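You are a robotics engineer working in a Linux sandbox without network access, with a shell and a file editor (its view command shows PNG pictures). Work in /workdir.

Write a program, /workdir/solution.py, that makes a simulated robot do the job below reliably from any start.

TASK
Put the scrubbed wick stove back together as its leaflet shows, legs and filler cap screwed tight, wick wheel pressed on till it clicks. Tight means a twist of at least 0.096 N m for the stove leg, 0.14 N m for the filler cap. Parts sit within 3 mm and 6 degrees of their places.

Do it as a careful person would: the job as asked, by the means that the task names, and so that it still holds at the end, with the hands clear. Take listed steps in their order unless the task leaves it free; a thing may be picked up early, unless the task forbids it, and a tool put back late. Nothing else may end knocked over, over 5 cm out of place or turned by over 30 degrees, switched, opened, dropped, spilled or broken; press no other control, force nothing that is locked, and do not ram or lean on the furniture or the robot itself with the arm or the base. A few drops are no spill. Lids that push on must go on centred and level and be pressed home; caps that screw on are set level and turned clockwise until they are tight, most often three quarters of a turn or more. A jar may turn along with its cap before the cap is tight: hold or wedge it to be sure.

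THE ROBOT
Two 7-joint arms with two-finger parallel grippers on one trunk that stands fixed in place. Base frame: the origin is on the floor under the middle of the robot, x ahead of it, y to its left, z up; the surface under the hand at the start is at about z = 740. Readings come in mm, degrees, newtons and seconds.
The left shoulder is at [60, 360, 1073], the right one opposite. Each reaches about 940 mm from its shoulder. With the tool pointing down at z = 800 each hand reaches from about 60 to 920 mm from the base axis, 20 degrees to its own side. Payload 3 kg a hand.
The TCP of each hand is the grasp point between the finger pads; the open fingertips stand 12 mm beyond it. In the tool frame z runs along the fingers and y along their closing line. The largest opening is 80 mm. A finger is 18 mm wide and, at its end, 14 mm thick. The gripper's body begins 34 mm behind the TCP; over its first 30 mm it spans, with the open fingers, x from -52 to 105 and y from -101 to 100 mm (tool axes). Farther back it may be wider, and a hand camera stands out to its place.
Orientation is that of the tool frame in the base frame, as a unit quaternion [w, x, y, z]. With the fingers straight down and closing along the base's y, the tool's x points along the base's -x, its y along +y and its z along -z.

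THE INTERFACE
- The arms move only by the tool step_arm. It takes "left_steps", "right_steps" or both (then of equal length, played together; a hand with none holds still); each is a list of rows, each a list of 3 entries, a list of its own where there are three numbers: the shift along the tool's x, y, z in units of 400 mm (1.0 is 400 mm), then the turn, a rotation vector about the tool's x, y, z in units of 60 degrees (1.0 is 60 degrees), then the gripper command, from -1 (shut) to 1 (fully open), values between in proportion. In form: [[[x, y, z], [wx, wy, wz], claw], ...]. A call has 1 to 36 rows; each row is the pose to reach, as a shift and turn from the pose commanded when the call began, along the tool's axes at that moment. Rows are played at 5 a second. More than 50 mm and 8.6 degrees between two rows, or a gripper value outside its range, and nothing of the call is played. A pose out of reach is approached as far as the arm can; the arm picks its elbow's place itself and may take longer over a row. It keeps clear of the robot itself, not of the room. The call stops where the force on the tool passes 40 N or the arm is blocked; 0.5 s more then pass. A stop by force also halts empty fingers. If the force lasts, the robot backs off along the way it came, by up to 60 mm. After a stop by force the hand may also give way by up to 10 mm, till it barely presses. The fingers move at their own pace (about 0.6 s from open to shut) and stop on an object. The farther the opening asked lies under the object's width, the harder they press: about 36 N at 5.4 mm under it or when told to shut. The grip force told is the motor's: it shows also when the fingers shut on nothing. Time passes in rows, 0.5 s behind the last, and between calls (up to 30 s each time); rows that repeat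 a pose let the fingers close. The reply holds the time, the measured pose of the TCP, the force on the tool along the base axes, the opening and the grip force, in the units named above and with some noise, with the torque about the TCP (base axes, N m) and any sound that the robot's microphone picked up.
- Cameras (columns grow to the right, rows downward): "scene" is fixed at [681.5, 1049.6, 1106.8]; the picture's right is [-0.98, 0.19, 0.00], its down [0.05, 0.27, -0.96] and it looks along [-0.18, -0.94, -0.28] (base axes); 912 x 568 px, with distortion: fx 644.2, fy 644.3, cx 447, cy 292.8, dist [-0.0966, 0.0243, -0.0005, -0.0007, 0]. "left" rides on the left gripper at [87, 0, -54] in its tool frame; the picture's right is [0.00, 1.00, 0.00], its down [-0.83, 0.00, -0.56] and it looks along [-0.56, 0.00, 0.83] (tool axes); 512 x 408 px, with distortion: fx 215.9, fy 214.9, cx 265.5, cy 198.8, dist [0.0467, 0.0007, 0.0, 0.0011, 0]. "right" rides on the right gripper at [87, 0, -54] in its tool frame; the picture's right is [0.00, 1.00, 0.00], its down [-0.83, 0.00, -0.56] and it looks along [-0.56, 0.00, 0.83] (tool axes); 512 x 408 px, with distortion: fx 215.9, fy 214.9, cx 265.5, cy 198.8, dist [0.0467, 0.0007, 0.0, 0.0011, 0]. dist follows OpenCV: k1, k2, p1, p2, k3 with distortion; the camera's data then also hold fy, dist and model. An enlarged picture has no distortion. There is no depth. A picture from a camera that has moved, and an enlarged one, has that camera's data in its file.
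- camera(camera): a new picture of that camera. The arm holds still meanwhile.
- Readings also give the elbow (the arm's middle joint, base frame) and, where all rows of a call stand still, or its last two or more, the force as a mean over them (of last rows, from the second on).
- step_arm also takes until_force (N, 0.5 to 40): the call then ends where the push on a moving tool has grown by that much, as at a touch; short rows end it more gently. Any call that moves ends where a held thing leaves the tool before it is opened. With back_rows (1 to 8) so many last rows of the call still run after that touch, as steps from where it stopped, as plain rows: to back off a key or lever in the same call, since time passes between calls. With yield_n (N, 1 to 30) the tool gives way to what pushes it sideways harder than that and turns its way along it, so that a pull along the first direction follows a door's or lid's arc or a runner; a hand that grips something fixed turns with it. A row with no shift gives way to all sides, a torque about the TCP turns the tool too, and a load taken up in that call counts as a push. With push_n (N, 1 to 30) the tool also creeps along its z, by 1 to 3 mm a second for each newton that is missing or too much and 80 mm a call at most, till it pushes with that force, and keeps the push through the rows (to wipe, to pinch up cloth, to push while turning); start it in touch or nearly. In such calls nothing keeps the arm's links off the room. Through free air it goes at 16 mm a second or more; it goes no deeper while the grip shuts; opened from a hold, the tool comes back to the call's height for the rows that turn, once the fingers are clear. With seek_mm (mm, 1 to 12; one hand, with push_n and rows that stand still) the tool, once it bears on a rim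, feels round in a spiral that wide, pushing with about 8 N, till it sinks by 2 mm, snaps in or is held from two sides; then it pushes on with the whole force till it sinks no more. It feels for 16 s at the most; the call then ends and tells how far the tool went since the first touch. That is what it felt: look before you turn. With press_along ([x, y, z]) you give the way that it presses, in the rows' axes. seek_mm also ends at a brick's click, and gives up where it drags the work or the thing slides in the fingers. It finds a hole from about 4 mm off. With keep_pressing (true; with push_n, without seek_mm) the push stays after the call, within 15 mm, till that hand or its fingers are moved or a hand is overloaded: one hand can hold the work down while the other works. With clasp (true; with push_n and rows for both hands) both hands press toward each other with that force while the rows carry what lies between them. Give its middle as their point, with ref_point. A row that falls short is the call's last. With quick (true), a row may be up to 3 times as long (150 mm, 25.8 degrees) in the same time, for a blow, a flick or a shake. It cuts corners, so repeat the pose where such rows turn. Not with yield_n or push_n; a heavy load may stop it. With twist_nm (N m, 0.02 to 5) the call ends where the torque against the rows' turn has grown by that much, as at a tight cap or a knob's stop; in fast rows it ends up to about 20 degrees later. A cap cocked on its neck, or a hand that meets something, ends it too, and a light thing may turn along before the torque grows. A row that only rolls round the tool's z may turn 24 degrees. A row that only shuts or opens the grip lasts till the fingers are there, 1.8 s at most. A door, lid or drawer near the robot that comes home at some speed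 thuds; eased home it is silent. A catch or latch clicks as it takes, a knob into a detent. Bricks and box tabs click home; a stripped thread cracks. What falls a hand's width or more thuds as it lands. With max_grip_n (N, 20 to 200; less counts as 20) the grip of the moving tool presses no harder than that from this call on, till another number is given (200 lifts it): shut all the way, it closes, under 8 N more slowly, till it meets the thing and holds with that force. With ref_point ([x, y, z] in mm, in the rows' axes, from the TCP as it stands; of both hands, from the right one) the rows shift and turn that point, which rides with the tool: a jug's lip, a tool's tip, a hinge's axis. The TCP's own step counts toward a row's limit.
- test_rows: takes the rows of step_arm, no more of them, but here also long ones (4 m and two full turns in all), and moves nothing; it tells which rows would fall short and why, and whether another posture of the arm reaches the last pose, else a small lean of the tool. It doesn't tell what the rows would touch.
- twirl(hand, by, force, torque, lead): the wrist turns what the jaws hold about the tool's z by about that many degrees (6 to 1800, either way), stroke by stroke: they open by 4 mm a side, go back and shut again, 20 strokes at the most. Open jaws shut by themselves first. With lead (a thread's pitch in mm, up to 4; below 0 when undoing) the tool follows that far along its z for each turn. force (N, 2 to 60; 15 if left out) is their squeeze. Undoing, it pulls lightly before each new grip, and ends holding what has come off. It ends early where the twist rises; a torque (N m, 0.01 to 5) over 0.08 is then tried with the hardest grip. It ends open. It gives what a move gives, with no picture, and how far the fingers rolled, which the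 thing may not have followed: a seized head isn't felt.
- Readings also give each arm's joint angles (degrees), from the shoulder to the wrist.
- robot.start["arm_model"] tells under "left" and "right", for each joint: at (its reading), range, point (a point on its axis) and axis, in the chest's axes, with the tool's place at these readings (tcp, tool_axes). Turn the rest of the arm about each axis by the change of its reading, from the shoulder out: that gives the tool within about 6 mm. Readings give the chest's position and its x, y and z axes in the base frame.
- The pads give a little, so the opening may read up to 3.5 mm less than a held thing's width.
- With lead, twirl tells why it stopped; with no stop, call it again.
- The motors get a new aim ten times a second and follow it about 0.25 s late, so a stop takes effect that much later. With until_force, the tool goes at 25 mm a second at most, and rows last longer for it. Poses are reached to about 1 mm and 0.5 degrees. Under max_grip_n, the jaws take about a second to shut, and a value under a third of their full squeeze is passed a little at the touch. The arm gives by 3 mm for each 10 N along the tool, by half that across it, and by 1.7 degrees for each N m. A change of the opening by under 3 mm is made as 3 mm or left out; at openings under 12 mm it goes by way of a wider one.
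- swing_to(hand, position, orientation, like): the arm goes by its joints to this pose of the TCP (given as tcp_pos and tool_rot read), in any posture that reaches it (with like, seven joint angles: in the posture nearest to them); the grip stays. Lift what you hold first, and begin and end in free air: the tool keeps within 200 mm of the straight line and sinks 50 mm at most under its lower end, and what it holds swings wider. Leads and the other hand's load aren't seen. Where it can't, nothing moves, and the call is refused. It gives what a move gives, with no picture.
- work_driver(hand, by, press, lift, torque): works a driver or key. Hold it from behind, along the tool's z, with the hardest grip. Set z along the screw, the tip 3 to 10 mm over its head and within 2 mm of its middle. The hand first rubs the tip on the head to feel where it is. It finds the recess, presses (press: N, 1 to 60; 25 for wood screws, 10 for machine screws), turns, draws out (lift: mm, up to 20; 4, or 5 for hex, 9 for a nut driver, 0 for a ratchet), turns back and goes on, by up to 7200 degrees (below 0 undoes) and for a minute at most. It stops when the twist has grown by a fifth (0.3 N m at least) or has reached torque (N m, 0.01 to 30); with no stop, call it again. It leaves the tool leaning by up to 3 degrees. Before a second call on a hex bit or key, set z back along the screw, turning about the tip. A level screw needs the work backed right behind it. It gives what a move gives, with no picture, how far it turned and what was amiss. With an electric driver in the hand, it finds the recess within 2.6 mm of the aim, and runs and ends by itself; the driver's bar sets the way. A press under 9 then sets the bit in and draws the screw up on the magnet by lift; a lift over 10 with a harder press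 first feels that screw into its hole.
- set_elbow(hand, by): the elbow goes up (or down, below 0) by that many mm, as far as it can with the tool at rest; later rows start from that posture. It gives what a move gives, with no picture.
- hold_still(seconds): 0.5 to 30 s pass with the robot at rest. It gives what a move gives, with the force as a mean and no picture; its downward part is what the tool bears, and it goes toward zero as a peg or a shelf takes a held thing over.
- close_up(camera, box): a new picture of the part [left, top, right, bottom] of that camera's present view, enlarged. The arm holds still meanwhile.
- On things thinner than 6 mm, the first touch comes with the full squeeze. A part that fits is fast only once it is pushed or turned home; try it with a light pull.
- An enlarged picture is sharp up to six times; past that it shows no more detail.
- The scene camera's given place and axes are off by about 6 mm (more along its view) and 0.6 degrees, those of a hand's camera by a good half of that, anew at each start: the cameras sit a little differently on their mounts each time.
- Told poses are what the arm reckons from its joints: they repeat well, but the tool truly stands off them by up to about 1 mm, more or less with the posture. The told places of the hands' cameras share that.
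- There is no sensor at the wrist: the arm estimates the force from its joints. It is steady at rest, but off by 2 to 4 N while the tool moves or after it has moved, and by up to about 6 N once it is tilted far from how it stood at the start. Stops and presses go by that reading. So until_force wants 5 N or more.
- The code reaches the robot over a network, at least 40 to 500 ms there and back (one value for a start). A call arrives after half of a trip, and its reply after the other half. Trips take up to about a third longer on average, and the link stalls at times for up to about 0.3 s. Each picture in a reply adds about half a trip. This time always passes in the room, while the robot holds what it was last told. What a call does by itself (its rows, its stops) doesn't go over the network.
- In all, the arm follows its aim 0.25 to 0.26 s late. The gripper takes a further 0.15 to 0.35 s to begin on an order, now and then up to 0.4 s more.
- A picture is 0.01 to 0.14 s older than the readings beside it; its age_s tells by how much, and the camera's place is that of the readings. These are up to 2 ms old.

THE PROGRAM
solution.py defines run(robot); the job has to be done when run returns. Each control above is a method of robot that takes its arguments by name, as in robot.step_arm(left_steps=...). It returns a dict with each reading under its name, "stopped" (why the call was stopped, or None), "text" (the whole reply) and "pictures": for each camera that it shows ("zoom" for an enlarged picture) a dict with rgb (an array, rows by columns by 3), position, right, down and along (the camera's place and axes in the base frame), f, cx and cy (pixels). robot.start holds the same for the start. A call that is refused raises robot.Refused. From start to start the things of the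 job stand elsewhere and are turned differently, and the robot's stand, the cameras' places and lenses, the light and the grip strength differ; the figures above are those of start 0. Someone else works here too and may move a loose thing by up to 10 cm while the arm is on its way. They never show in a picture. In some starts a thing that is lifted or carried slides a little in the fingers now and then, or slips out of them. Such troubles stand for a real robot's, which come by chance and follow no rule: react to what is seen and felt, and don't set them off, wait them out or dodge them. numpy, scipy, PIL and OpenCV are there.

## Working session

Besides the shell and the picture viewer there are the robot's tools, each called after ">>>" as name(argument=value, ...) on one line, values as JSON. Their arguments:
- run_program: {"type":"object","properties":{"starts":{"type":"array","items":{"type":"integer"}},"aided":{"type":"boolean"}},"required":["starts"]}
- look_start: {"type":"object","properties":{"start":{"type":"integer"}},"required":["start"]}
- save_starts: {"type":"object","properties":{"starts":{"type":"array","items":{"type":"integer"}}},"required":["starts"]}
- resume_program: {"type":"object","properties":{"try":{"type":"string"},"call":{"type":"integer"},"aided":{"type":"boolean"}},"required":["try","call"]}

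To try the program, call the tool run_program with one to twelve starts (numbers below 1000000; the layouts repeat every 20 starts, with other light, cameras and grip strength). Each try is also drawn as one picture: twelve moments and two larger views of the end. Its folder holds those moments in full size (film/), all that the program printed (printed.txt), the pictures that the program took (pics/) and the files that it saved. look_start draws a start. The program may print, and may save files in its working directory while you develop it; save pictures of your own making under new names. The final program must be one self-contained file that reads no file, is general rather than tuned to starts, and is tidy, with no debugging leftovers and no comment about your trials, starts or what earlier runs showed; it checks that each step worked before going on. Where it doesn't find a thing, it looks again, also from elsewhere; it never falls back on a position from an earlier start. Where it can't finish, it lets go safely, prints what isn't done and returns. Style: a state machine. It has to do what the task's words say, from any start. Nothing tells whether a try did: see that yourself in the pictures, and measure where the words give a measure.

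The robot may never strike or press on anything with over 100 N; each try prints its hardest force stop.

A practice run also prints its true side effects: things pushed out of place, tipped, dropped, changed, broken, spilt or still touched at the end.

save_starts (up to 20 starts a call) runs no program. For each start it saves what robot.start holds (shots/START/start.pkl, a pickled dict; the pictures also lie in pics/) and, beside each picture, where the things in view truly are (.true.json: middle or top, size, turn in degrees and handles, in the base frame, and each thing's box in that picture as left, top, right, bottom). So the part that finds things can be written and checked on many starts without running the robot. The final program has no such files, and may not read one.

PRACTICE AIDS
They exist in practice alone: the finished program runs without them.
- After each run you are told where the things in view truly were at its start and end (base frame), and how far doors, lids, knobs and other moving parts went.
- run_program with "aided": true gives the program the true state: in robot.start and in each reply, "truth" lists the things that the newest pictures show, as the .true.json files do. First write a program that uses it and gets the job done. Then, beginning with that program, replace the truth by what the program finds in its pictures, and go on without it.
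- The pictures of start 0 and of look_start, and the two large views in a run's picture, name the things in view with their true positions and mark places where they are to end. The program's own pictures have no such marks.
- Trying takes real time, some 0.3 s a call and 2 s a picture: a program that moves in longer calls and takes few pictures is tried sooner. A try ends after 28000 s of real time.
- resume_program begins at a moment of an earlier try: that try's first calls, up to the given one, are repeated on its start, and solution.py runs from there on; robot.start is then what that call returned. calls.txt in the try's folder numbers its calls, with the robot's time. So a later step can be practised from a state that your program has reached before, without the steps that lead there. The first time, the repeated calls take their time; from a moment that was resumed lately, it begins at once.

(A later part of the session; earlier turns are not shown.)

```bash
cd /workdir; ls; wc -l src/*.py dev/*.py; cat src/10_geometry.py src/20_parts.py
```

```text
dev
log.txt
pics
runs
shots
solution.py
src
start0
   100 src/10_geometry.py
   231 src/20_parts.py
   279 src/30_vision.py
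   263 src/32_bench.py
    54 src/35_kinematics.py
   141 src/40_arm.py
   172 src/50_plan.py
   405 src/60_job.py
    44 dev/base.py
     8 dev/build.py
    33 dev/collect.py
    92 dev/debug.py
    15 dev/exp1.py
    27 dev/exp2.py
    50 dev/exp_head.py
    26 dev/lib.py
    88 dev/meas.py
    12 dev/mont.py
     8 dev/show.py
    16 dev/t1.py
    20 dev/t10.py
    27 dev/t11.py
    11 dev/t12.py
    22 dev/t13.py
     3 dev/t14.py
    20 dev/t2.py
    33 dev/t3.py
    26 dev/t4.py
    12 dev/t5.py
    11 dev/t6.py
    21 dev/t7.py
    23 dev/t8.py
     5 dev/t9.py
    29 dev/tplan.py
    16 dev/tsearch.py
  2343 total
"""Reassembles a wick stove in the order of its leaflet.

Each hand camera is calibrated on the tank.  A state machine then takes the parts one by one:
find, pick, measure in the hand, seat, fasten, verify.  All parts are bodies of revolution, so one
model (a few tubes and their edges) serves for finding, measuring and collision checks.
Units are mm, degrees and newtons; poses are 4 x 4 matrices in the base frame.
"""
import re
from dataclasses import dataclass, field, replace
from enum import Enum, auto
from itertools import product

import cv2
import numpy as np
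from scipy import ndimage
from scipy.spatial.transform import Rotation

# ------------------------------------------------------------------------------------- geometry

EX, EY, EZ = np.eye(3)


def unit(v):
    return np.asarray(v, float) / (np.linalg.norm(v) + 1e-12)


def pose(shift=(0, 0, 0), turn=(0, 0, 0)):
    """Pose from a position and a rotation vector."""
    T = np.eye(4)
    T[:3, :3] = cv2.Rodrigues(np.radians(np.asarray(turn, float)))[0]
    T[:3, 3] = shift
    return T


def spin(angle):
    return pose(turn=EZ * angle)


def inverse(T):
    out = np.eye(4)
    out[:3, :3] = T[:3, :3].T
    out[:3, 3] = -T[:3, :3].T @ T[:3, 3]
    return out


def apply(T, points):
    return np.asarray(points, float) @ T[:3, :3].T + T[:3, 3]


def turn_of(T):
    return Rotation.from_matrix(T[:3, :3]).as_rotvec(degrees=True)


def raised(T, height):
    return pose(EZ * height) @ T


def placed(T, position):
    out = T.copy()
    out[:3, 3] = position
    return out


def turned(T, turn, about):
    """T turned by a rotation vector of the base frame about a point."""
    return pose(about, turn) @ pose(-np.asarray(about, float)) @ T


def swing(a, b):
    """The shortest rotation vector that takes direction a to direction b."""
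    normal = np.cross(a, b)
    if np.linalg.norm(normal) < 1e-6:
        normal = np.cross(a, EX if abs(a[0]) < 0.9 else EY)
    return unit(normal) * angle_between(a, b)


def angle_between(a, b):
    return float(np.degrees(np.arccos(np.clip(unit(a) @ unit(b), -1, 1))))


def heading(v):
    return float(np.degrees(np.arctan2(v[1], v[0])))


def wrap(angle, period=360):
    return (angle + period / 2) % period - period / 2


def polar(radius, angle):
    return radius * np.cos(np.radians(angle)), radius * np.sin(np.radians(angle))


def hand_pose(position, yaw=0.0, pitch=0.0):
    """Fingers down and camera toward the robot, then pitched (above 0 lifts the camera) and yawed."""
    return pose(position, EZ * yaw) @ pose(turn=EY * (180 + pitch))


def yaw_of(T):
    """The yaw of a hand's pose, whichever way it leans."""
    return np.degrees(np.arctan2(-T[..., 1, 0] - T[..., 0, 1], T[..., 1, 1] - T[..., 0, 0]))


# ---------------------------------------------------------------------------------------- parts


def circle(x, y, z, radius, count):
    angles = np.arange(count) * 360 / count
    return np.column_stack([*polar(radius, angles), 0 * angles]) + (x, y, z)


@dataclass(eq=False)
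class Shape:
    """A body in its own frame: origin in the middle of its foot, z along its axis."""
    tubes: list                                 # solid: x, y, bottom, top, inner and outer radius
    rings: list                                 # circular edges: x, y, z, radius
    bevels: list = field(default_factory=list)  # circles that show only in the outline: z, radius
    walls: list = field(default_factory=list)   # cylinder outlines: bottom, top, radius
    lines: list = field(default_factory=list)   # straight edges: two end points
    paint: list = field(default_factory=list)   # circles that show its colour: z, radius

    def __post_init__(self):
        self.tubes = np.array(self.tubes, float)
        self.height = self.tubes[:, 3].max()
        self.radius = (np.hypot(self.tubes[:, 0], self.tubes[:, 1]) + self.tubes[:, 5]).max()
        self.middle = EZ * self.height / 2
        points, tangents = [], []
        for x, y, z, r in [(0, 0, *bevel) for bevel in self.bevels] + self.rings:
            spokes = circle(0, 0, 0, 1, int(np.clip(2 * r + 20, 24, 120)))
            points.append(r * spokes + (x, y, z))
            tangents.append(np.cross(EZ, spokes))
        for a, b in self.lines:
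            points.append(np.linspace(a, b, 10))
            tangents.append(np.tile(unit(np.subtract(b, a)), (10, 1)))
        self.points, self.tangents = np.vstack(points), np.vstack(tangents)
        self.soft = slice(sum(map(len, points[:len(self.bevels)])))
        self.painted = np.vstack([np.zeros((0, 3))] + [circle(0, 0, z, r, int(min(1 + 1.5 * r, 10))) for z, r in self.paint])
        self.halo = circle(*self.middle, self.radius + 6, 16)
        self.hull = np.vstack([circle(x, y, z, outer, 16 if outer > 5 else 1)
                               for x, y, z0, z1, _, outer in self.tubes for z in (z0, z1)])
        self.surface = np.vstack([circle(x, y, z, r, int(9 * r) + 1) for x, y, z0, z1, inner, outer in self.tubes
                                  for r, z in self.section(z0, z1, inner, outer)])

    @staticmethod
    def section(z0, z1, inner, outer):
        """Radii and heights, under a millimetre apart, round the section of a tube."""
        radii, heights = (np.linspace(a, b, int((b - a) / 0.7) + 2) for a, b in ((inner, outer), (z0, z1)))
        return [*product(radii, (z0, z1)), *product([outer], heights)]

    def edges(self, eye):
        """Points and tangents of the edges that can be seen from eye."""
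        points, tangents = [self.points], [self.tangents]
        reach = np.hypot(eye[0], eye[1])
        for z0, z1, r in self.walls:
            if reach > r * 1.05:
                z = np.linspace(z0, z1, int(np.clip((z1 - z0) / 2, 4, 20)))
                for side in (-1, 1):
                    x, y = polar(r, heading(eye) + side * np.degrees(np.arccos(r / reach)))
                    points.append(np.stack([x + 0 * z, y + 0 * z, z], 1))
                    tangents.append(np.tile(EZ, (len(z), 1)))
        points, tangents = np.vstack(points), np.vstack(tangents)
        seen = ~self.hides(points, eye)
        if self.bevels:
            seen[self.soft] = self.beside(points[self.soft], eye)
        return points[seen], tangents[seen]

    def beside(self, points, eye):
        """Whether each point is seen neither behind nor in front of the body."""
        return ~self.hides(2 * points - eye, eye)

    def hides(self, points, eye, skin=0.3):
        """Whether the body lies between each point and eye."""
        x, y, z0, z1, inner, outer = self.tubes.T[:, :, None]
        dx, dy, dz = (eye - points).T
        dz = np.where(abs(dz) < 1e-6, 1e-6, dz)
        px, py = points[:, 0] - x, points[:, 1] - y
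        enter, leave = (z0 + skin - points[:, 2]) / dz, (z1 - skin - points[:, 2]) / dz
        t0, t1 = np.clip(np.minimum(enter, leave), 0, 1), np.clip(np.maximum(enter, leave), 0, 1)
        nearest = np.clip(-(px * dx + py * dy) / (dx * dx + dy * dy + 1e-9), t0, t1)
        r0, r1, least = (np.hypot(px + t * dx, py + t * dy) for t in (t0, t1, nearest))
        meets_wall = (np.maximum(r0, r1) > inner + skin) | (inner == 0)
        return ((t1 > t0) & (least < outer - skin) & meets_wall).any(0)


def sleeve_shape(inner, outer, height):
    return Shape(tubes=[(0, 0, 0, height, inner, outer)],
                 rings=[(0, 0, z, r) for z in (0, height) for r in (inner, outer)],
                 walls=[(2, height - 2, outer)], paint=[(height * k, inner) for k in (0.25, 0.7)])


@dataclass
class Grip:
    """How the pads take a part: across its axis or, with an offset, across its wall."""
    width: float
    band: tuple                 # the heights between which the pads may press
    tips: tuple                 # heights to try for the fingertips
    offset: float = 0


@dataclass(eq=False)
class Kind:
    """What is known of a sort of part."""
    name: str
    tint: str
    shape: Shape
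    grip: Grip = None
    tilts: tuple = (0,)         # how it may rest, in degrees from upright, the usual ways first
    period: float = 0           # the yaw after which it looks the same; 0 if it is round
    wick: float = 0             # the height at which it is white; 0 if it has no wick


MAT_THICKNESS = 10.0
TANK_TOP = 52.0
WICK_TUBES = [polar(37, 30 + 60 * k) for k in range(6)]
STUDS = [polar(90, 120 * k) for k in range(3)]
NECK = polar(83, 180)
SPINDLE = polar(84, -60)

TANK = Kind("tank", "green", Shape(
    tubes=[(0, 0, 0, TANK_TOP - 3, 0, 104.5), (0, 0, 0, TANK_TOP, 0, 100), (*NECK, TANK_TOP, 66, 8.5, 11),
           (*SPINDLE, TANK_TOP, 56, 0, 7), (*SPINDLE, TANK_TOP, 67, 0, 3)]
    + [(*c, TANK_TOP, 72, 6.5, 9.15) for c in WICK_TUBES] + [(*c, TANK_TOP, 63, 0, 2.8) for c in STUDS],
    rings=[(*NECK, 66.1, 10.95)] + [(*c, 72, 9.15) for c in WICK_TUBES]))
SOCKET = Kind("socket on the mat", "grey", Shape(
    tubes=[(0, 0, 0, 10, 7, 10)], rings=[(0, 0, 10, 7), (0, 0, 10, 10)], paint=[(6, 3)]))

STRAINER = Kind("fuel strainer", "blue", Shape(
    tubes=[(0, 0, 0, 11.6, 0, 7.4), (0, 0, 11.6, 22.3, 6.7, 10.73)],
    rings=[(0, 0, 22.3, 6.7), (0, 0, 21.5, 10.7), (0, 0, 11.6, 10.7), (0, 0, 0.3, 7)],
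    walls=[(12, 21, 10.73), (1, 11, 7.4)], paint=[(4, 0), (8, 0), (17, 8)]),
    Grip(21.5, (11.6, 22.3), (12.5,)), tilts=(0, 73, 20, 95, 180))
WHEEL = Kind("wick wheel", "black", Shape(
    tubes=[(0, 0, 0, 4.2, 0, 6.9), (0, 0, 4.2, 5, 0, 12), (0, 0, 5, 18, 0, 12.8), (0, 0, 18, 19.7, 0, 11)],
    rings=[], bevels=[(0, 6.9), (4.2, 12), (5, 12.8), (18, 12.8), (19.7, 11)],
    walls=[(5.5, 17.5, 12.8), (0.5, 3.7, 6.9)], paint=[(2, 0), (7, 10), (16, 10)]),
    Grip(25.6, (5, 18), (1, 5)), tilts=(0, 90, 30, 60, 155, 180))
CAP = Kind("filler cap", "red", Shape(
    tubes=[(0, 0, 0, 23, 0, 15.55), (0, 0, 23, 24, 0, 14.7)],
    rings=[(0, 0, 24, 14.7), (0, 0, 0, 15.3)], walls=[(2, 22, 15.7)], paint=[(4, 12), (20, 12)]),
    Grip(31.4, (0, 23), (7,)), tilts=(0, 25, 90, 180))
HOLDER = Kind("wick holder", "brass", Shape(
    tubes=[(0, 0, 0, 2.5, 0, 4.6), (0, 0, 2.5, 33.4, 0, 6), (0, 0, 33.4, 39, 0, 4.5), (0, 0, 39, 40, 0, 3.4)],
    rings=[(0, 0, 39, 4.5), (0, 0, 34, 4.5)], bevels=[(0, 4.6), (2.5, 6), (33.4, 6)],
    walls=[(3, 33, 6), (35, 38.5, 4.5)], paint=[(z, 3.3) for z in (8, 15, 22)]),
    Grip(12, (2.5, 33.4), (10, 17, 20, 25)), tilts=(90, 0, 75, 105), wick=37.5)
TROUGH = Kind("wick trough", "steel", Shape(
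    tubes=[(0, 0, 0, 4.3, 19, 64.2), (0, 0, 0, 12.5, 51.6, 53.4), (0, 0, 0, 14, 19, 24.3),
           (0, 0, 0, 24.4, 18.9, 21.9)],
    rings=[(0, 0, 4.3, 64.2), (0, 0, 12.5, 51.6), (0, 0, 12.5, 53.4), (0, 0, 24.4, 18.9), (0, 0, 24.4, 21.9)]
    + [(*c, 4.4, 6.9) for c in WICK_TUBES], paint=[(4.3, 47), (4.3, 60)]),
    Grip(48.6, (4.3, 20), (7,)), tilts=(0, 8), period=60)
LEG = Kind("leg", "steel", Shape(
    tubes=[(0, 0, 0, 135.2, 0, 8.94), (0, 0, 135.2, 146, 0, 3.86)],
    rings=[(0, 0, 135.2, 8.3), (0, 0, 135.2, 3.86), (0, 0, 146, 2.7)], bevels=[(0, 8.94)],
    walls=[(3, 95, 8.94), (100, 134, 8.94), (136, 143, 3.86)],
    paint=[(135, 6)] + [(z, 0) for z in range(5, 120, 6)]),
    Grip(17.9, (0, 135), (114,)), tilts=(0, 90))
NARROW_SLEEVE = Kind("narrow sleeve", "grey", sleeve_shape(26, 28.5, 70),
                     Grip(57, (0, 70), (54, 59)), tilts=(0, 18, 90))
WIDE_SLEEVE = Kind("wide sleeve", "grey", sleeve_shape(46.5, 49, 72),
                   Grip(3.4, (0, 72), (57, 61), offset=47.3), tilts=(0, 10))
JACKET = Kind("jacket", "green", sleeve_shape(56.4, 58.9, 96.3),
              Grip(3.2, (0, 96), (79, 84), offset=57.3), tilts=(0, 8))
SPREADER = Kind("flame spreader", "brass", Shape(
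    tubes=[(0, 0, 0, 7.6, 0, 24), (0, 0, 7.6, 10, 0, 31), (0, 0, 10, 25, 0, 7)],
    rings=[(0, 0, 7.6, 31), (0, 0, 10, 31), (0, 0, 25, 6.3)], walls=[(11, 24, 7)], paint=[(10, 14), (10, 27)]),
    Grip(14, (10, 25), (12.5,)), tilts=(0, 20))
PLATE = Kind("top plate", "black", Shape(
    tubes=[(0, 0, 0, 2.7, 61.25, 106.8), (0, 0, 0, 14.6, 104.3, 106.8), (0, 0, 0, 7, 61.25, 64)],
    rings=[(0, 0, z, 106.8) for z in (0, 14.6)] + [(0, 0, z, 61.25) for z in (0, 7)]
    + [(*c, 2.7, 4.9) for c in STUDS], paint=[(3, 67), (3, 100)]),
    Grip(46.2, (0, 12), (1,), offset=83.7), tilts=(0, 5), period=120)
STAND = Kind("pot stand", "black", Shape(
    tubes=[(0, 0, 0, 14.6, 68, 74.5)]
    + [(*polar(r, 60 * k), 14.6, 32, 0, 4) for k in range(6) for r in range(41, 92, 7)],
    rings=[(0, 0, z, r) for z in (0, 14.6) for r in (68, 74.5)],
    lines=[apply(spin(60 * k), [(40, y, 32), (90, y, 32)]) for k in range(6) for y in (-3, 3)], paint=[(8, 71)]),
    Grip(7.1, (0, 14.6), (5.5,), offset=70.95), tilts=(0, 7), period=60)

# What lies about at first, in the order of the search: large things, which may hide others, come first.
STOCK = {PLATE: 1, JACKET: 1, STAND: 1, TROUGH: 1, WIDE_SLEEVE: 1, NARROW_SLEEVE: 1, SPREADER: 1,
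         CAP: 1, STRAINER: 1, LEG: 3, WHEEL: 1, HOLDER: 6, SOCKET: 6}


@dataclass
class Step:
    """One step of the leaflet; places are in the tank's frame."""
    kind: Kind
    height: float               # of the part's foot when it is home
    spots: list = field(default_factory=lambda: [(0, 0)])
    yaw: float = 0
    proud: float = 0.5          # how far above its home the part is fastened or let go
    torque: float = 0           # N m to screw it on with
    pitch: float = 0            # of its thread
    clicks: bool = False


LEAFLET = [
    Step(STRAINER, 55, [NECK]),
    Step(WHEEL, 56, [SPINDLE], proud=2, clicks=True),
    Step(CAP, 57, [NECK], proud=4, torque=0.2, pitch=2),
    Step(HOLDER, 52, WICK_TUBES, proud=5),
    Step(TROUGH, 72),
    Step(LEG, 52, STUDS, proud=4, torque=0.14, pitch=1),
    Step(NARROW_SLEEVE, 76.3),
    Step(WIDE_SLEEVE, 76.3),
    Step(JACKET, 76.3),
    Step(SPREADER, 138.7),
    Step(PLATE, 187.2),
    Step(STAND, 189.9, yaw=30, proud=1),
]


@dataclass(eq=False)
class Thing:
    kind: Kind
    pose: np.ndarray
    likeness: float = 0.0       # how well the pictures confirmed it
    seated: bool = False
    tries: int = 0

    @property
    def shape(self):
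        return self.kind.shape

    @property
    def middle(self):
        return apply(self.pose, self.shape.middle)

    @property
    def tilt(self):
        return angle_between(self.pose[:3, 2], EZ)
```

```bash
cd /workdir; cat src/35_kinematics.py src/40_arm.py
```

```text
# ----------------------------------------------------------------------------------- kinematics


class Chain:
    """The joints of one arm, to foresee its posture at a pose of the tool."""

    EASY = np.array([0, 10, 0, 110, 0, 65, -45.0])              # elbow up, wrist in the middle of its range
    STIFFNESS = np.array([0.1, 0.1, 1, 0.1, 0.6, 0.1, 0.05])    # how dear each joint's way from there is

    def __init__(self, start, side):
        model = start["arm_model"][side]
        chest = pose(start["chest position"])
        chest[:3, :3] = np.transpose(start["chest axes"])
        self.zero, self.range = np.array(model["at"]), np.array(model["range"])
        self.points = apply(chest, model["point"])
        self.axes = np.array([unit(axis) for axis in model["axis"]]) @ chest[:3, :3].T
        tool = pose(model["tcp"])
        tool[:3, :3] = Rotation.from_matrix(np.transpose(model["tool_axes"])).as_matrix()
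        self.tool = chest @ tool

    def forward(self, joints):
        """For rows of joint angles: the tool's poses, and a point on and the direction of each axis."""
        T = np.tile(np.eye(4), (len(joints), 1, 1))
        points, axes = [], []
        for point, axis, angle in zip(self.points, self.axes, (joints - self.zero).T):
            points.append(T[:, :3, :3] @ point + T[:, :3, 3])
            axes.append(T[:, :3, :3] @ axis)
            step = np.tile(np.eye(4), (len(joints), 1, 1))
            step[:, :3, :3] = Rotation.from_rotvec(np.outer(angle, axis), degrees=True).as_matrix()
            step[:, :3, 3] = point - step[:, :3, :3] @ point
            T = T @ step
        return T @ self.tool, np.stack(points, 1), np.stack(axes, 1)

    def solve(self, goals):
        """The easiest joint angles for each goal, and how far (mm or degrees) they fall short of it."""
        goals = np.asarray(goals)
        joints = np.tile(self.EASY, (len(goals), 1))
        reach = goals[:, :2, 3] - self.points[0, :2]
        bearing = np.degrees(np.arctan2(reach[:, 1], reach[:, 0]))
        joints[:, 0] = bearing * np.sign(self.axes[0, 2])
        joints[:, 6] += wrap((yaw_of(goals) - bearing) * np.sign(self.axes[6, 2]) - self.EASY[6])
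        for pull in [0.3] * 12 + [0] * 4:
            tools, points, axes = self.forward(joints)
            turn = Rotation.from_matrix(goals[:, :3, :3] @ tools[:, :3, :3].transpose(0, 2, 1)).as_rotvec(degrees=True)
            miss = np.hstack([(goals[:, :3, 3] - tools[:, :3, 3]) / 5, turn])
            J = np.concatenate([np.radians(np.cross(axes, tools[:, None, :3, 3] - points)) / 5, axes], 2)
            H = J @ J.transpose(0, 2, 1) + 0.002 * np.eye(7)
            g = J @ miss[..., None] + 0.002 * pull * (self.STIFFNESS * (self.EASY - joints))[..., None]
            step = np.linalg.solve(H, g)[..., 0]
            step /= np.maximum(abs(step).max(1, keepdims=True) / 25, 1)
            joints = np.clip(joints + step, self.range[:, 0] + 6, self.range[:, 1] - 6)
        return joints, abs(miss * (5, 5, 5, 1, 1, 1)).max(1)


# ------------------------------------------------------------------------------------------ arm


class Trouble(Exception):
    """A step did not go as it should."""


class Arm:
    """One arm with its gripper and its camera."""

    def __init__(self, robot, side):
        self.robot, self.side = robot, side
        self.sign = 1 if side == "left" else -1
        self.chain = Chain(robot.start, side)
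        self.lens = robot.start["pictures"][side]
        along = unit([-0.5616, 0, 0.8274])
        self.told_mount = pose((87, 0, -54))
        self.told_mount[:3, :3] = np.column_stack([EY, np.cross(along, EY), along])
        self.mount, self.white = self.told_mount, np.ones(3, np.float32)
        self.calibrated = False
        self.claw = 1.0
        self.sounds = ""
        self.read(robot.start)

    def read(self, reply):
        w, x, y, z = reply[self.side + "_tool_rot"]
        self.tool = pose(reply[self.side + "_tcp_pos"], Rotation.from_quat([x, y, z, w]).as_rotvec(degrees=True))
        self.opening = reply[self.side + "_gripper_width"]
        self.joints = np.array(reply[self.side + "_joint angles"])
        self.force = np.array(reply[self.side + "_contact_force"])
        self.sounds += " ".join(re.findall("heard:.*", reply["text"]))
        return reply

    def rows(self, poses):
        steps = [inverse(self.tool) @ T for T in poses]
        return {self.side + "_steps": [[(s[:3, 3] / 400).tolist(), (turn_of(s) / 60).tolist(), self.claw]
                                       for s in steps]}

    def play(self, poses, **options):
        """Runs through poses, one row each; returns whether a touch that was asked for ended it."""
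        for first in range(0, len(poses), 36):
            stopped = self.read(self.robot.step_arm(**self.rows(poses[first:first + 36]), **options))["stopped"]
            if stopped and "as much as was asked" in stopped:
                return True
            if stopped:
                raise Trouble(stopped)
        return False

    def unwound(self, T, last_joint):
        """The yaw of a pose, counted on past a half turn as the last joint is."""
        near = heading(T[:3, 3] - self.chain.points[0]) + last_joint * np.sign(self.chain.axes[6, 2])
        return near + wrap(yaw_of(T) - near)

    def route(self, goals, pace=40.0, start=None):
        """Rows through the goals; the hand yaws the way round that its last joint allows."""
        start = self.tool if start is None else start
        joints = self.joints if start is self.tool else self.chain.solve([start])[0][0]
        keys = [np.hstack([start[:3, 3], swing(-EZ, start[:3, 2]), self.unwound(start, joints[6])])]
        for T, joints in zip(goals, self.chain.solve(goals)[0]):
            yaw = keys[-1][6] + wrap(yaw_of(T) - keys[-1][6])
            if abs(yaw - keys[-1][6]) > 10:
                yaw = self.unwound(T, joints[6])
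            keys.append(np.hstack([T[:3, 3], swing(-EZ, T[:3, 2]), yaw]))
        rows = []
        for a, b in zip(keys, keys[1:]):
            count = int(max(np.linalg.norm((b - a)[:3]) / pace, np.linalg.norm((b - a)[3:]) / 7)) + 1
            rows += [pose(k[:3], k[3:6]) @ hand_pose((0, 0, 0), k[6]) for k in np.linspace(a, b, count + 1)[1:]]
        return rows

    def can_follow(self, goals):
        rows = self.route(goals)
        stride = len(rows) // 35 + 1
        return "fall short" not in self.robot.test_rows(**self.rows(rows[::-stride][::-1]))["text"]

    def go(self, *goals, pace=40.0):
        self.play(self.route(goals, pace) + [goals[-1]])
        miss = inverse(goals[-1]) @ self.tool
        if np.linalg.norm(miss[:3, 3]) > 8 or np.linalg.norm(turn_of(miss)) > 4:
            raise Trouble(f"the {self.side} arm fell short")

    def feel(self, goal, force, pace=5.0):
        """Goes slowly to the goal; returns whether something pushed back with that force first."""
        return self.play(self.route([goal], pace) + [goal], until_force=force)

    def creep(self, goal):
        """Goes slowly to a goal with nothing in the way."""
        if self.feel(goal, 12):
            raise Trouble(f"the {self.side} hand met something")

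    def seek(self, reach, force):
        """Presses straight down and feels round for a way in."""
        self.read(self.robot.step_arm(**self.rows([self.tool] * 3), push_n=force, seek_mm=reach,
                                      press_along=(-self.tool[2, :3]).tolist()))

    def swing_to(self, goal):
        """Goes to a pose by the joints, into the arm's easiest posture there."""
        x, y, z, w = Rotation.from_matrix(goal[:3, :3]).as_quat()
        self.read(self.robot.swing_to(hand=self.side, position=goal[:3, 3].tolist(), orientation=[w, x, y, z],
                                      like=self.chain.solve([goal])[0][0].tolist()))

    def aim_jaws(self, opening):
        """Sets the opening that the next rows ask for."""
        self.claw = float(np.clip(opening / 40 - 1, -1, 1))

    def set_jaws(self, opening):
        self.aim_jaws(opening)
        self.play([self.tool] * 4)

    def aimed(self, point, distance, yaw, pitch):
        """The tool pose that puts the point in the middle of the picture."""
        T = hand_pose((0, 0, 0), yaw, pitch)
        return placed(T, point - apply(T @ self.mount, EZ * distance))

    def shoot(self, box):
        height, width = self.lens["rgb"].shape[:2]
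        box = np.clip(np.round(box), 0, (width, height, width, height)).astype(int).tolist()
        picture = self.robot.close_up(camera=self.side, box=box)["pictures"]["zoom"]
        axes = np.column_stack([picture["right"], picture["down"], picture["along"]])
        tool = self.tool.copy()
        tool[:3, :3] = Rotation.from_matrix(axes @ self.told_mount[:3, :3].T).as_matrix()
        return View(picture, tool, self.mount, self.opening, self.white)

    def overview(self):
        """The widest picture that the fingers stay out of."""
        f, cx, cy = self.lens["f"], self.lens["cx"], self.lens["cy"]
        return self.shoot((cx - 0.78 * f, cy - 0.92 * f, cx + 0.78 * f, cy + 0.32 * f))

    def look(self, points, margin):
        """An enlarged picture that holds the points and margin mm around them."""
        q = apply(inverse(self.tool @ self.mount), np.atleast_2d(points))
        flat = q[:, :2] / np.maximum(q[:, 2:], 10)
        flat *= 1 + self.lens["dist"][0] * (flat ** 2).sum(1, keepdims=True)
        pixels = self.lens["f"] * flat + (self.lens["cx"], self.lens["cy"])
        border = margin * self.lens["f"] / np.maximum(q[:, 2:], 10)
        size = np.array(self.lens["rgb"].shape[1::-1])
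        low, high = np.clip((pixels - border).min(0), 0, size), np.clip((pixels + border).max(0), 0, size)
        half = size * max(((high - low) / size).max(), 1 / 6) / 2
        middle = np.clip((low + high) / 2, half, size - half)
        return self.shoot(np.concatenate([middle - half, middle + half]))
```

```bash
cd /workdir; cat src/50_plan.py
```

```text
# ------------------------------------------------------------------------------------- planning


def box_points(boxes, step):
    """Points on the faces of boxes that are given by opposite corners."""
    points = []
    for low, high in boxes:
        axes = [np.linspace(a, b, int((b - a) / step) + 2) for a, b in zip(low, high)]
        grid = np.stack(np.meshgrid(*axes), -1).reshape(-1, 3)
        points.append(grid[((grid == low) | (grid == high)).any(1)])
    return np.vstack(points)


def finger_points(opening):
    return box_points(finger_boxes(opening), 3.5)


HAND_BODY = box_points([
    ((-23, -101, -45), (23, 101, -34)), ((-31, -102, -150), (31, 102, -45)),        # the gripper's housing
    ((-52, -16, -78), (-28, 16, -43)), ((-44, -44, -200), (44, 44, -107)),          # its plug; the wrist
    ((67, -13, -82), (106, 13, -49)), ((31, -8, -100), (70, 8, -70))], 9)           # the camera and its stalk
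MARGINS = np.array([1, 3, 6, 10, 20])
BARRED = 1000.0         # the cost of what can't be done
DETOUR = 9.0            # the cost of setting a part down on the mat to take it anew
STEEPEST = 62           # the most that a hand may lean
GRASP_ROOM = 10         # by how much the jaws are wider than the part when they come down


@dataclass
class Plan:
    """How a part gets from where it is to where it is set down."""
    cost: float
    arm: Arm
    grasp: np.ndarray           # the tool's pose at the pick
    held: np.ndarray            # the part's pose in the tool frame
    width: float                # of the part between the pads
    target: np.ndarray          # the part's pose where it is let go
    homeward: bool              # whether that is its place on the stove

    @property
    def release(self):
        return self.target @ inverse(self.held)

    def resembles(self, other):
        return self.arm is other.arm and all(np.allclose(a[:3, :3], b[:3, :3], atol=0.2) for a, b in (
            (self.grasp, other.grasp), (self.release, other.release)))


def lean_of(poses):
    return np.degrees(np.arccos(np.clip(-poses[..., 2, 2], -1, 1)))


class Site:
    """Rates poses of a hand that deals with one thing among all the others."""

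    def __init__(self, bench, thing=None):
        self.bench, self.thing = bench, thing
        self.relief = bench.room.with_things(bench.others(thing))
        self.layers, self.wide = self.relief.widened(*MARGINS), self.relief.widened(60)

    def crowding(self, poses, opening):
        """The cost of coming straight down to each pose, which grows as things get near."""
        fingers = self.layers.gaps(finger_points(opening), poses) < 0.8
        body = self.layers.gaps(HAND_BODY, poses) < 1 + MARGINS / 2
        return fingers @ (BARRED, 4, 1.5, 0.5, 0) + body @ (0, BARRED, 3, 1, 0.5)

    def strain(self, arm, poses):
        """The cost of each pose to an arm: of joints near their ends, and of its forearm near things."""
        joints, short = arm.chain.solve(poses)
        spare = abs(joints[..., None] - arm.chain.range).min(2)
        points = arm.chain.forward(joints)[1]
        forearm = np.linspace(points[:, 3], points[:, 4], 7)
        low = (forearm[..., 2] - self.wide.under(forearm)[..., 0]).min(0) < 65
        return (BARRED * ((short > 1) | low) + 5 * np.exp(-spare / 14).sum(1) + abs(joints[:, [2, 4]]).sum(1) / 70
                + (lean_of(poses) / 34) ** 3)

    def cost(self, arm, poses, opening):
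        poses = np.asarray(poses)
        cost = BARRED * (lean_of(poses) > STEEPEST)
        for rate in (lambda some: self.crowding(some, opening), lambda some: self.strain(arm, some)):
            if (cost < BARRED).any():
                cost[cost < BARRED] += rate(poses[cost < BARRED])
        return cost

    def grasps(self, pitches, endwise):
        """Cost, tool pose, pose in the hand and width for all ways to take hold of the thing."""
        kind, T = self.thing.kind, self.thing.pose
        own = self.bench.ground.with_things([self.thing]).widened(0, 3)
        if not kind.period:
            T = pose(T[:3, 3], EZ * heading(T[:3, 2])) @ pose(turn=EY * self.thing.tilt)
        ways = [(kind.grip, T @ spin(angle), T @ spin(0 if kind.period else angle)) for angle in range(0, 360, 10)]
        if endwise and kind.shape.height < 60:
            across = T @ pose(kind.shape.middle, -90 * EY)
            ways += [(Grip(kind.shape.height, (-4, 4), (-5,)), across @ spin(angle), T) for angle in (-90, 90)]
        found = []
        for grip, frame, part in ways:
            fingers, line = finger_points(grip.width + GRASP_ROOM), np.outer(np.arange(*grip.band, 0.5), EZ)
            for pitch, tip, offset in product(pitches, grip.tips, {grip.offset, -grip.offset}):
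                along, aslant = polar(1, pitch)
                grasp = frame @ hand_pose((0, offset, tip + max(12 * along, -7 * along) + 9 * abs(aslant)), 0, pitch)
                if lean_of(grasp) > STEEPEST or abs(grasp[2, 1]) > 0.2:
                    continue
                gap = min(self.layers.gaps(fingers, [grasp])[0, 0], own.gaps(fingers, [grasp])[0, 0])
                grasp = raised(grasp, max(1.5 - gap, 0))
                x, _, z = apply(inverse(grasp) @ frame, line).T
                contact = 0.5 * ((abs(x) < 7.8) & (abs(z - 2.5) < 8.3)).sum()
                if contact >= 4 and own.gaps(HAND_BODY, [grasp])[0, 1] > 2:
                    cost = 18 / min(contact, 9) + 20 * abs(grasp[2, 1]) + min(abs(pitch), 30) / 20
                    cost += self.crowding([grasp], grip.width + GRASP_ROOM)[0]
                    found.append((cost, grasp, inverse(grasp) @ part, grip.width))
        return [entry for entry in found if entry[0] < BARRED]

    def plans(self, arms, targets, pitches, homeward):
        """The ways to bring the thing to one of the targets; the first arm is preferred."""
        grasps, plans, known = self.grasps(pitches, endwise=not homeward), [], {}
        if not grasps or not len(targets):
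            return []
        picks = [(cost + strain + 0.7 * rank + (0 if homeward else DETOUR), arm, *grasp) for rank, arm in enumerate(arms)
                 for (cost, *grasp), strain in zip(grasps, self.strain(arm, np.array([entry[1] for entry in grasps])))]
        for cost, arm, grasp, held, width in sorted(picks, key=lambda pick: pick[0]):
            if cost > min([BARRED] + [plan.cost + 2 for plan in plans]):
                break
            releases, key = targets @ inverse(held), (arm, *np.round(held * (20, 20, 20, 1)).flat)
            if key not in known:
                known[key] = self.cost(arm, releases, width)
            costs = cost + known[key] + abs(wrap(yaw_of(releases) - yaw_of(grasp))) / 200
            plans += [Plan(costs[k], arm, grasp, held, width, targets[k], homeward)
                      for k in np.argsort(costs)[:2] if costs[k] < BARRED]
        return plans

    def rests(self, tilts):
        """Poses on free parts of the mat in which the thing can be set down."""
        shape = self.thing.shape
        reach = shape.radius + (shape.height / 2 if any(tilts) else 0)
        free = ndimage.distance_transform_edt(abs(self.relief.heights - self.bench.level) < 1)
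        spots = grid_over(*self.bench.mat, 10)
        room = np.minimum(Relief(self.relief.corner, free).under(spots) - reach, 60)
        merit = room - np.linalg.norm(spots[:, :2] - self.thing.middle[:2], axis=1) / 15 - BARRED * (room < 5)
        poses = []
        while merit.max() > -BARRED / 2 and len(poses) < 3 * 18 * len(tilts):
            spot = spots[merit.argmax()]
            merit -= BARRED * (np.linalg.norm(spots - spot, axis=1) < 120)
            for yaw, tilt in product(range(0, 360, 20), tilts):
                T = pose(spot, EZ * yaw) @ pose(turn=EY * tilt) @ pose(-shape.middle)
                poses.append(raised(T, self.bench.level + 0.5 - apply(T, shape.hull)[:, 2].min()))
        return np.array(poses)

    def rise(self, points, poses, margin=20):
        """By how much the poses must be raised for the points to clear everything within margin."""
        return -self.layers.gaps(points, poses)[:, list(MARGINS).index(margin)].min()

    def viewpoints(self, arm, floor):
        """Tool poses above floor for two looks at the thing from different sides."""
        shape, T = self.thing.shape, self.thing.pose
        nearest = max(170, 2.6 * shape.radius, 1.6 * shape.height)
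        poses = []
        for yaw, pitch in product(range(-180, 180, 20), (-5, 12)):
            for distance in np.arange(nearest, 700, 20):
                view = arm.aimed(self.thing.middle, distance, yaw, pitch)
                if view[2, 3] > floor and self.rise(HAND_BODY[::5], [view]) < -60:
                    poses.append(view)
                    break
        poses = np.array(poses)
        eyes = (poses @ arm.mount)[:, :3, 3]
        points = apply(T, shape.points[::3])
        hidden = np.array([screened(points, eye, self.bench.others(self.thing)).mean() for eye in eyes])
        cost = self.cost(arm, poses, 80) + 8 * hidden + np.linalg.norm(eyes - self.thing.middle, axis=1) / 100
        first = np.argmin(cost + abs(wrap(yaw_of(poses) - yaw_of(arm.tool))) / 100)
        apart = np.array([angle_between(eye - self.thing.middle, eyes[first] - self.thing.middle) for eye in eyes])
        return poses[first], poses[np.argmin(cost + abs(apart - 42) / 6)]
```

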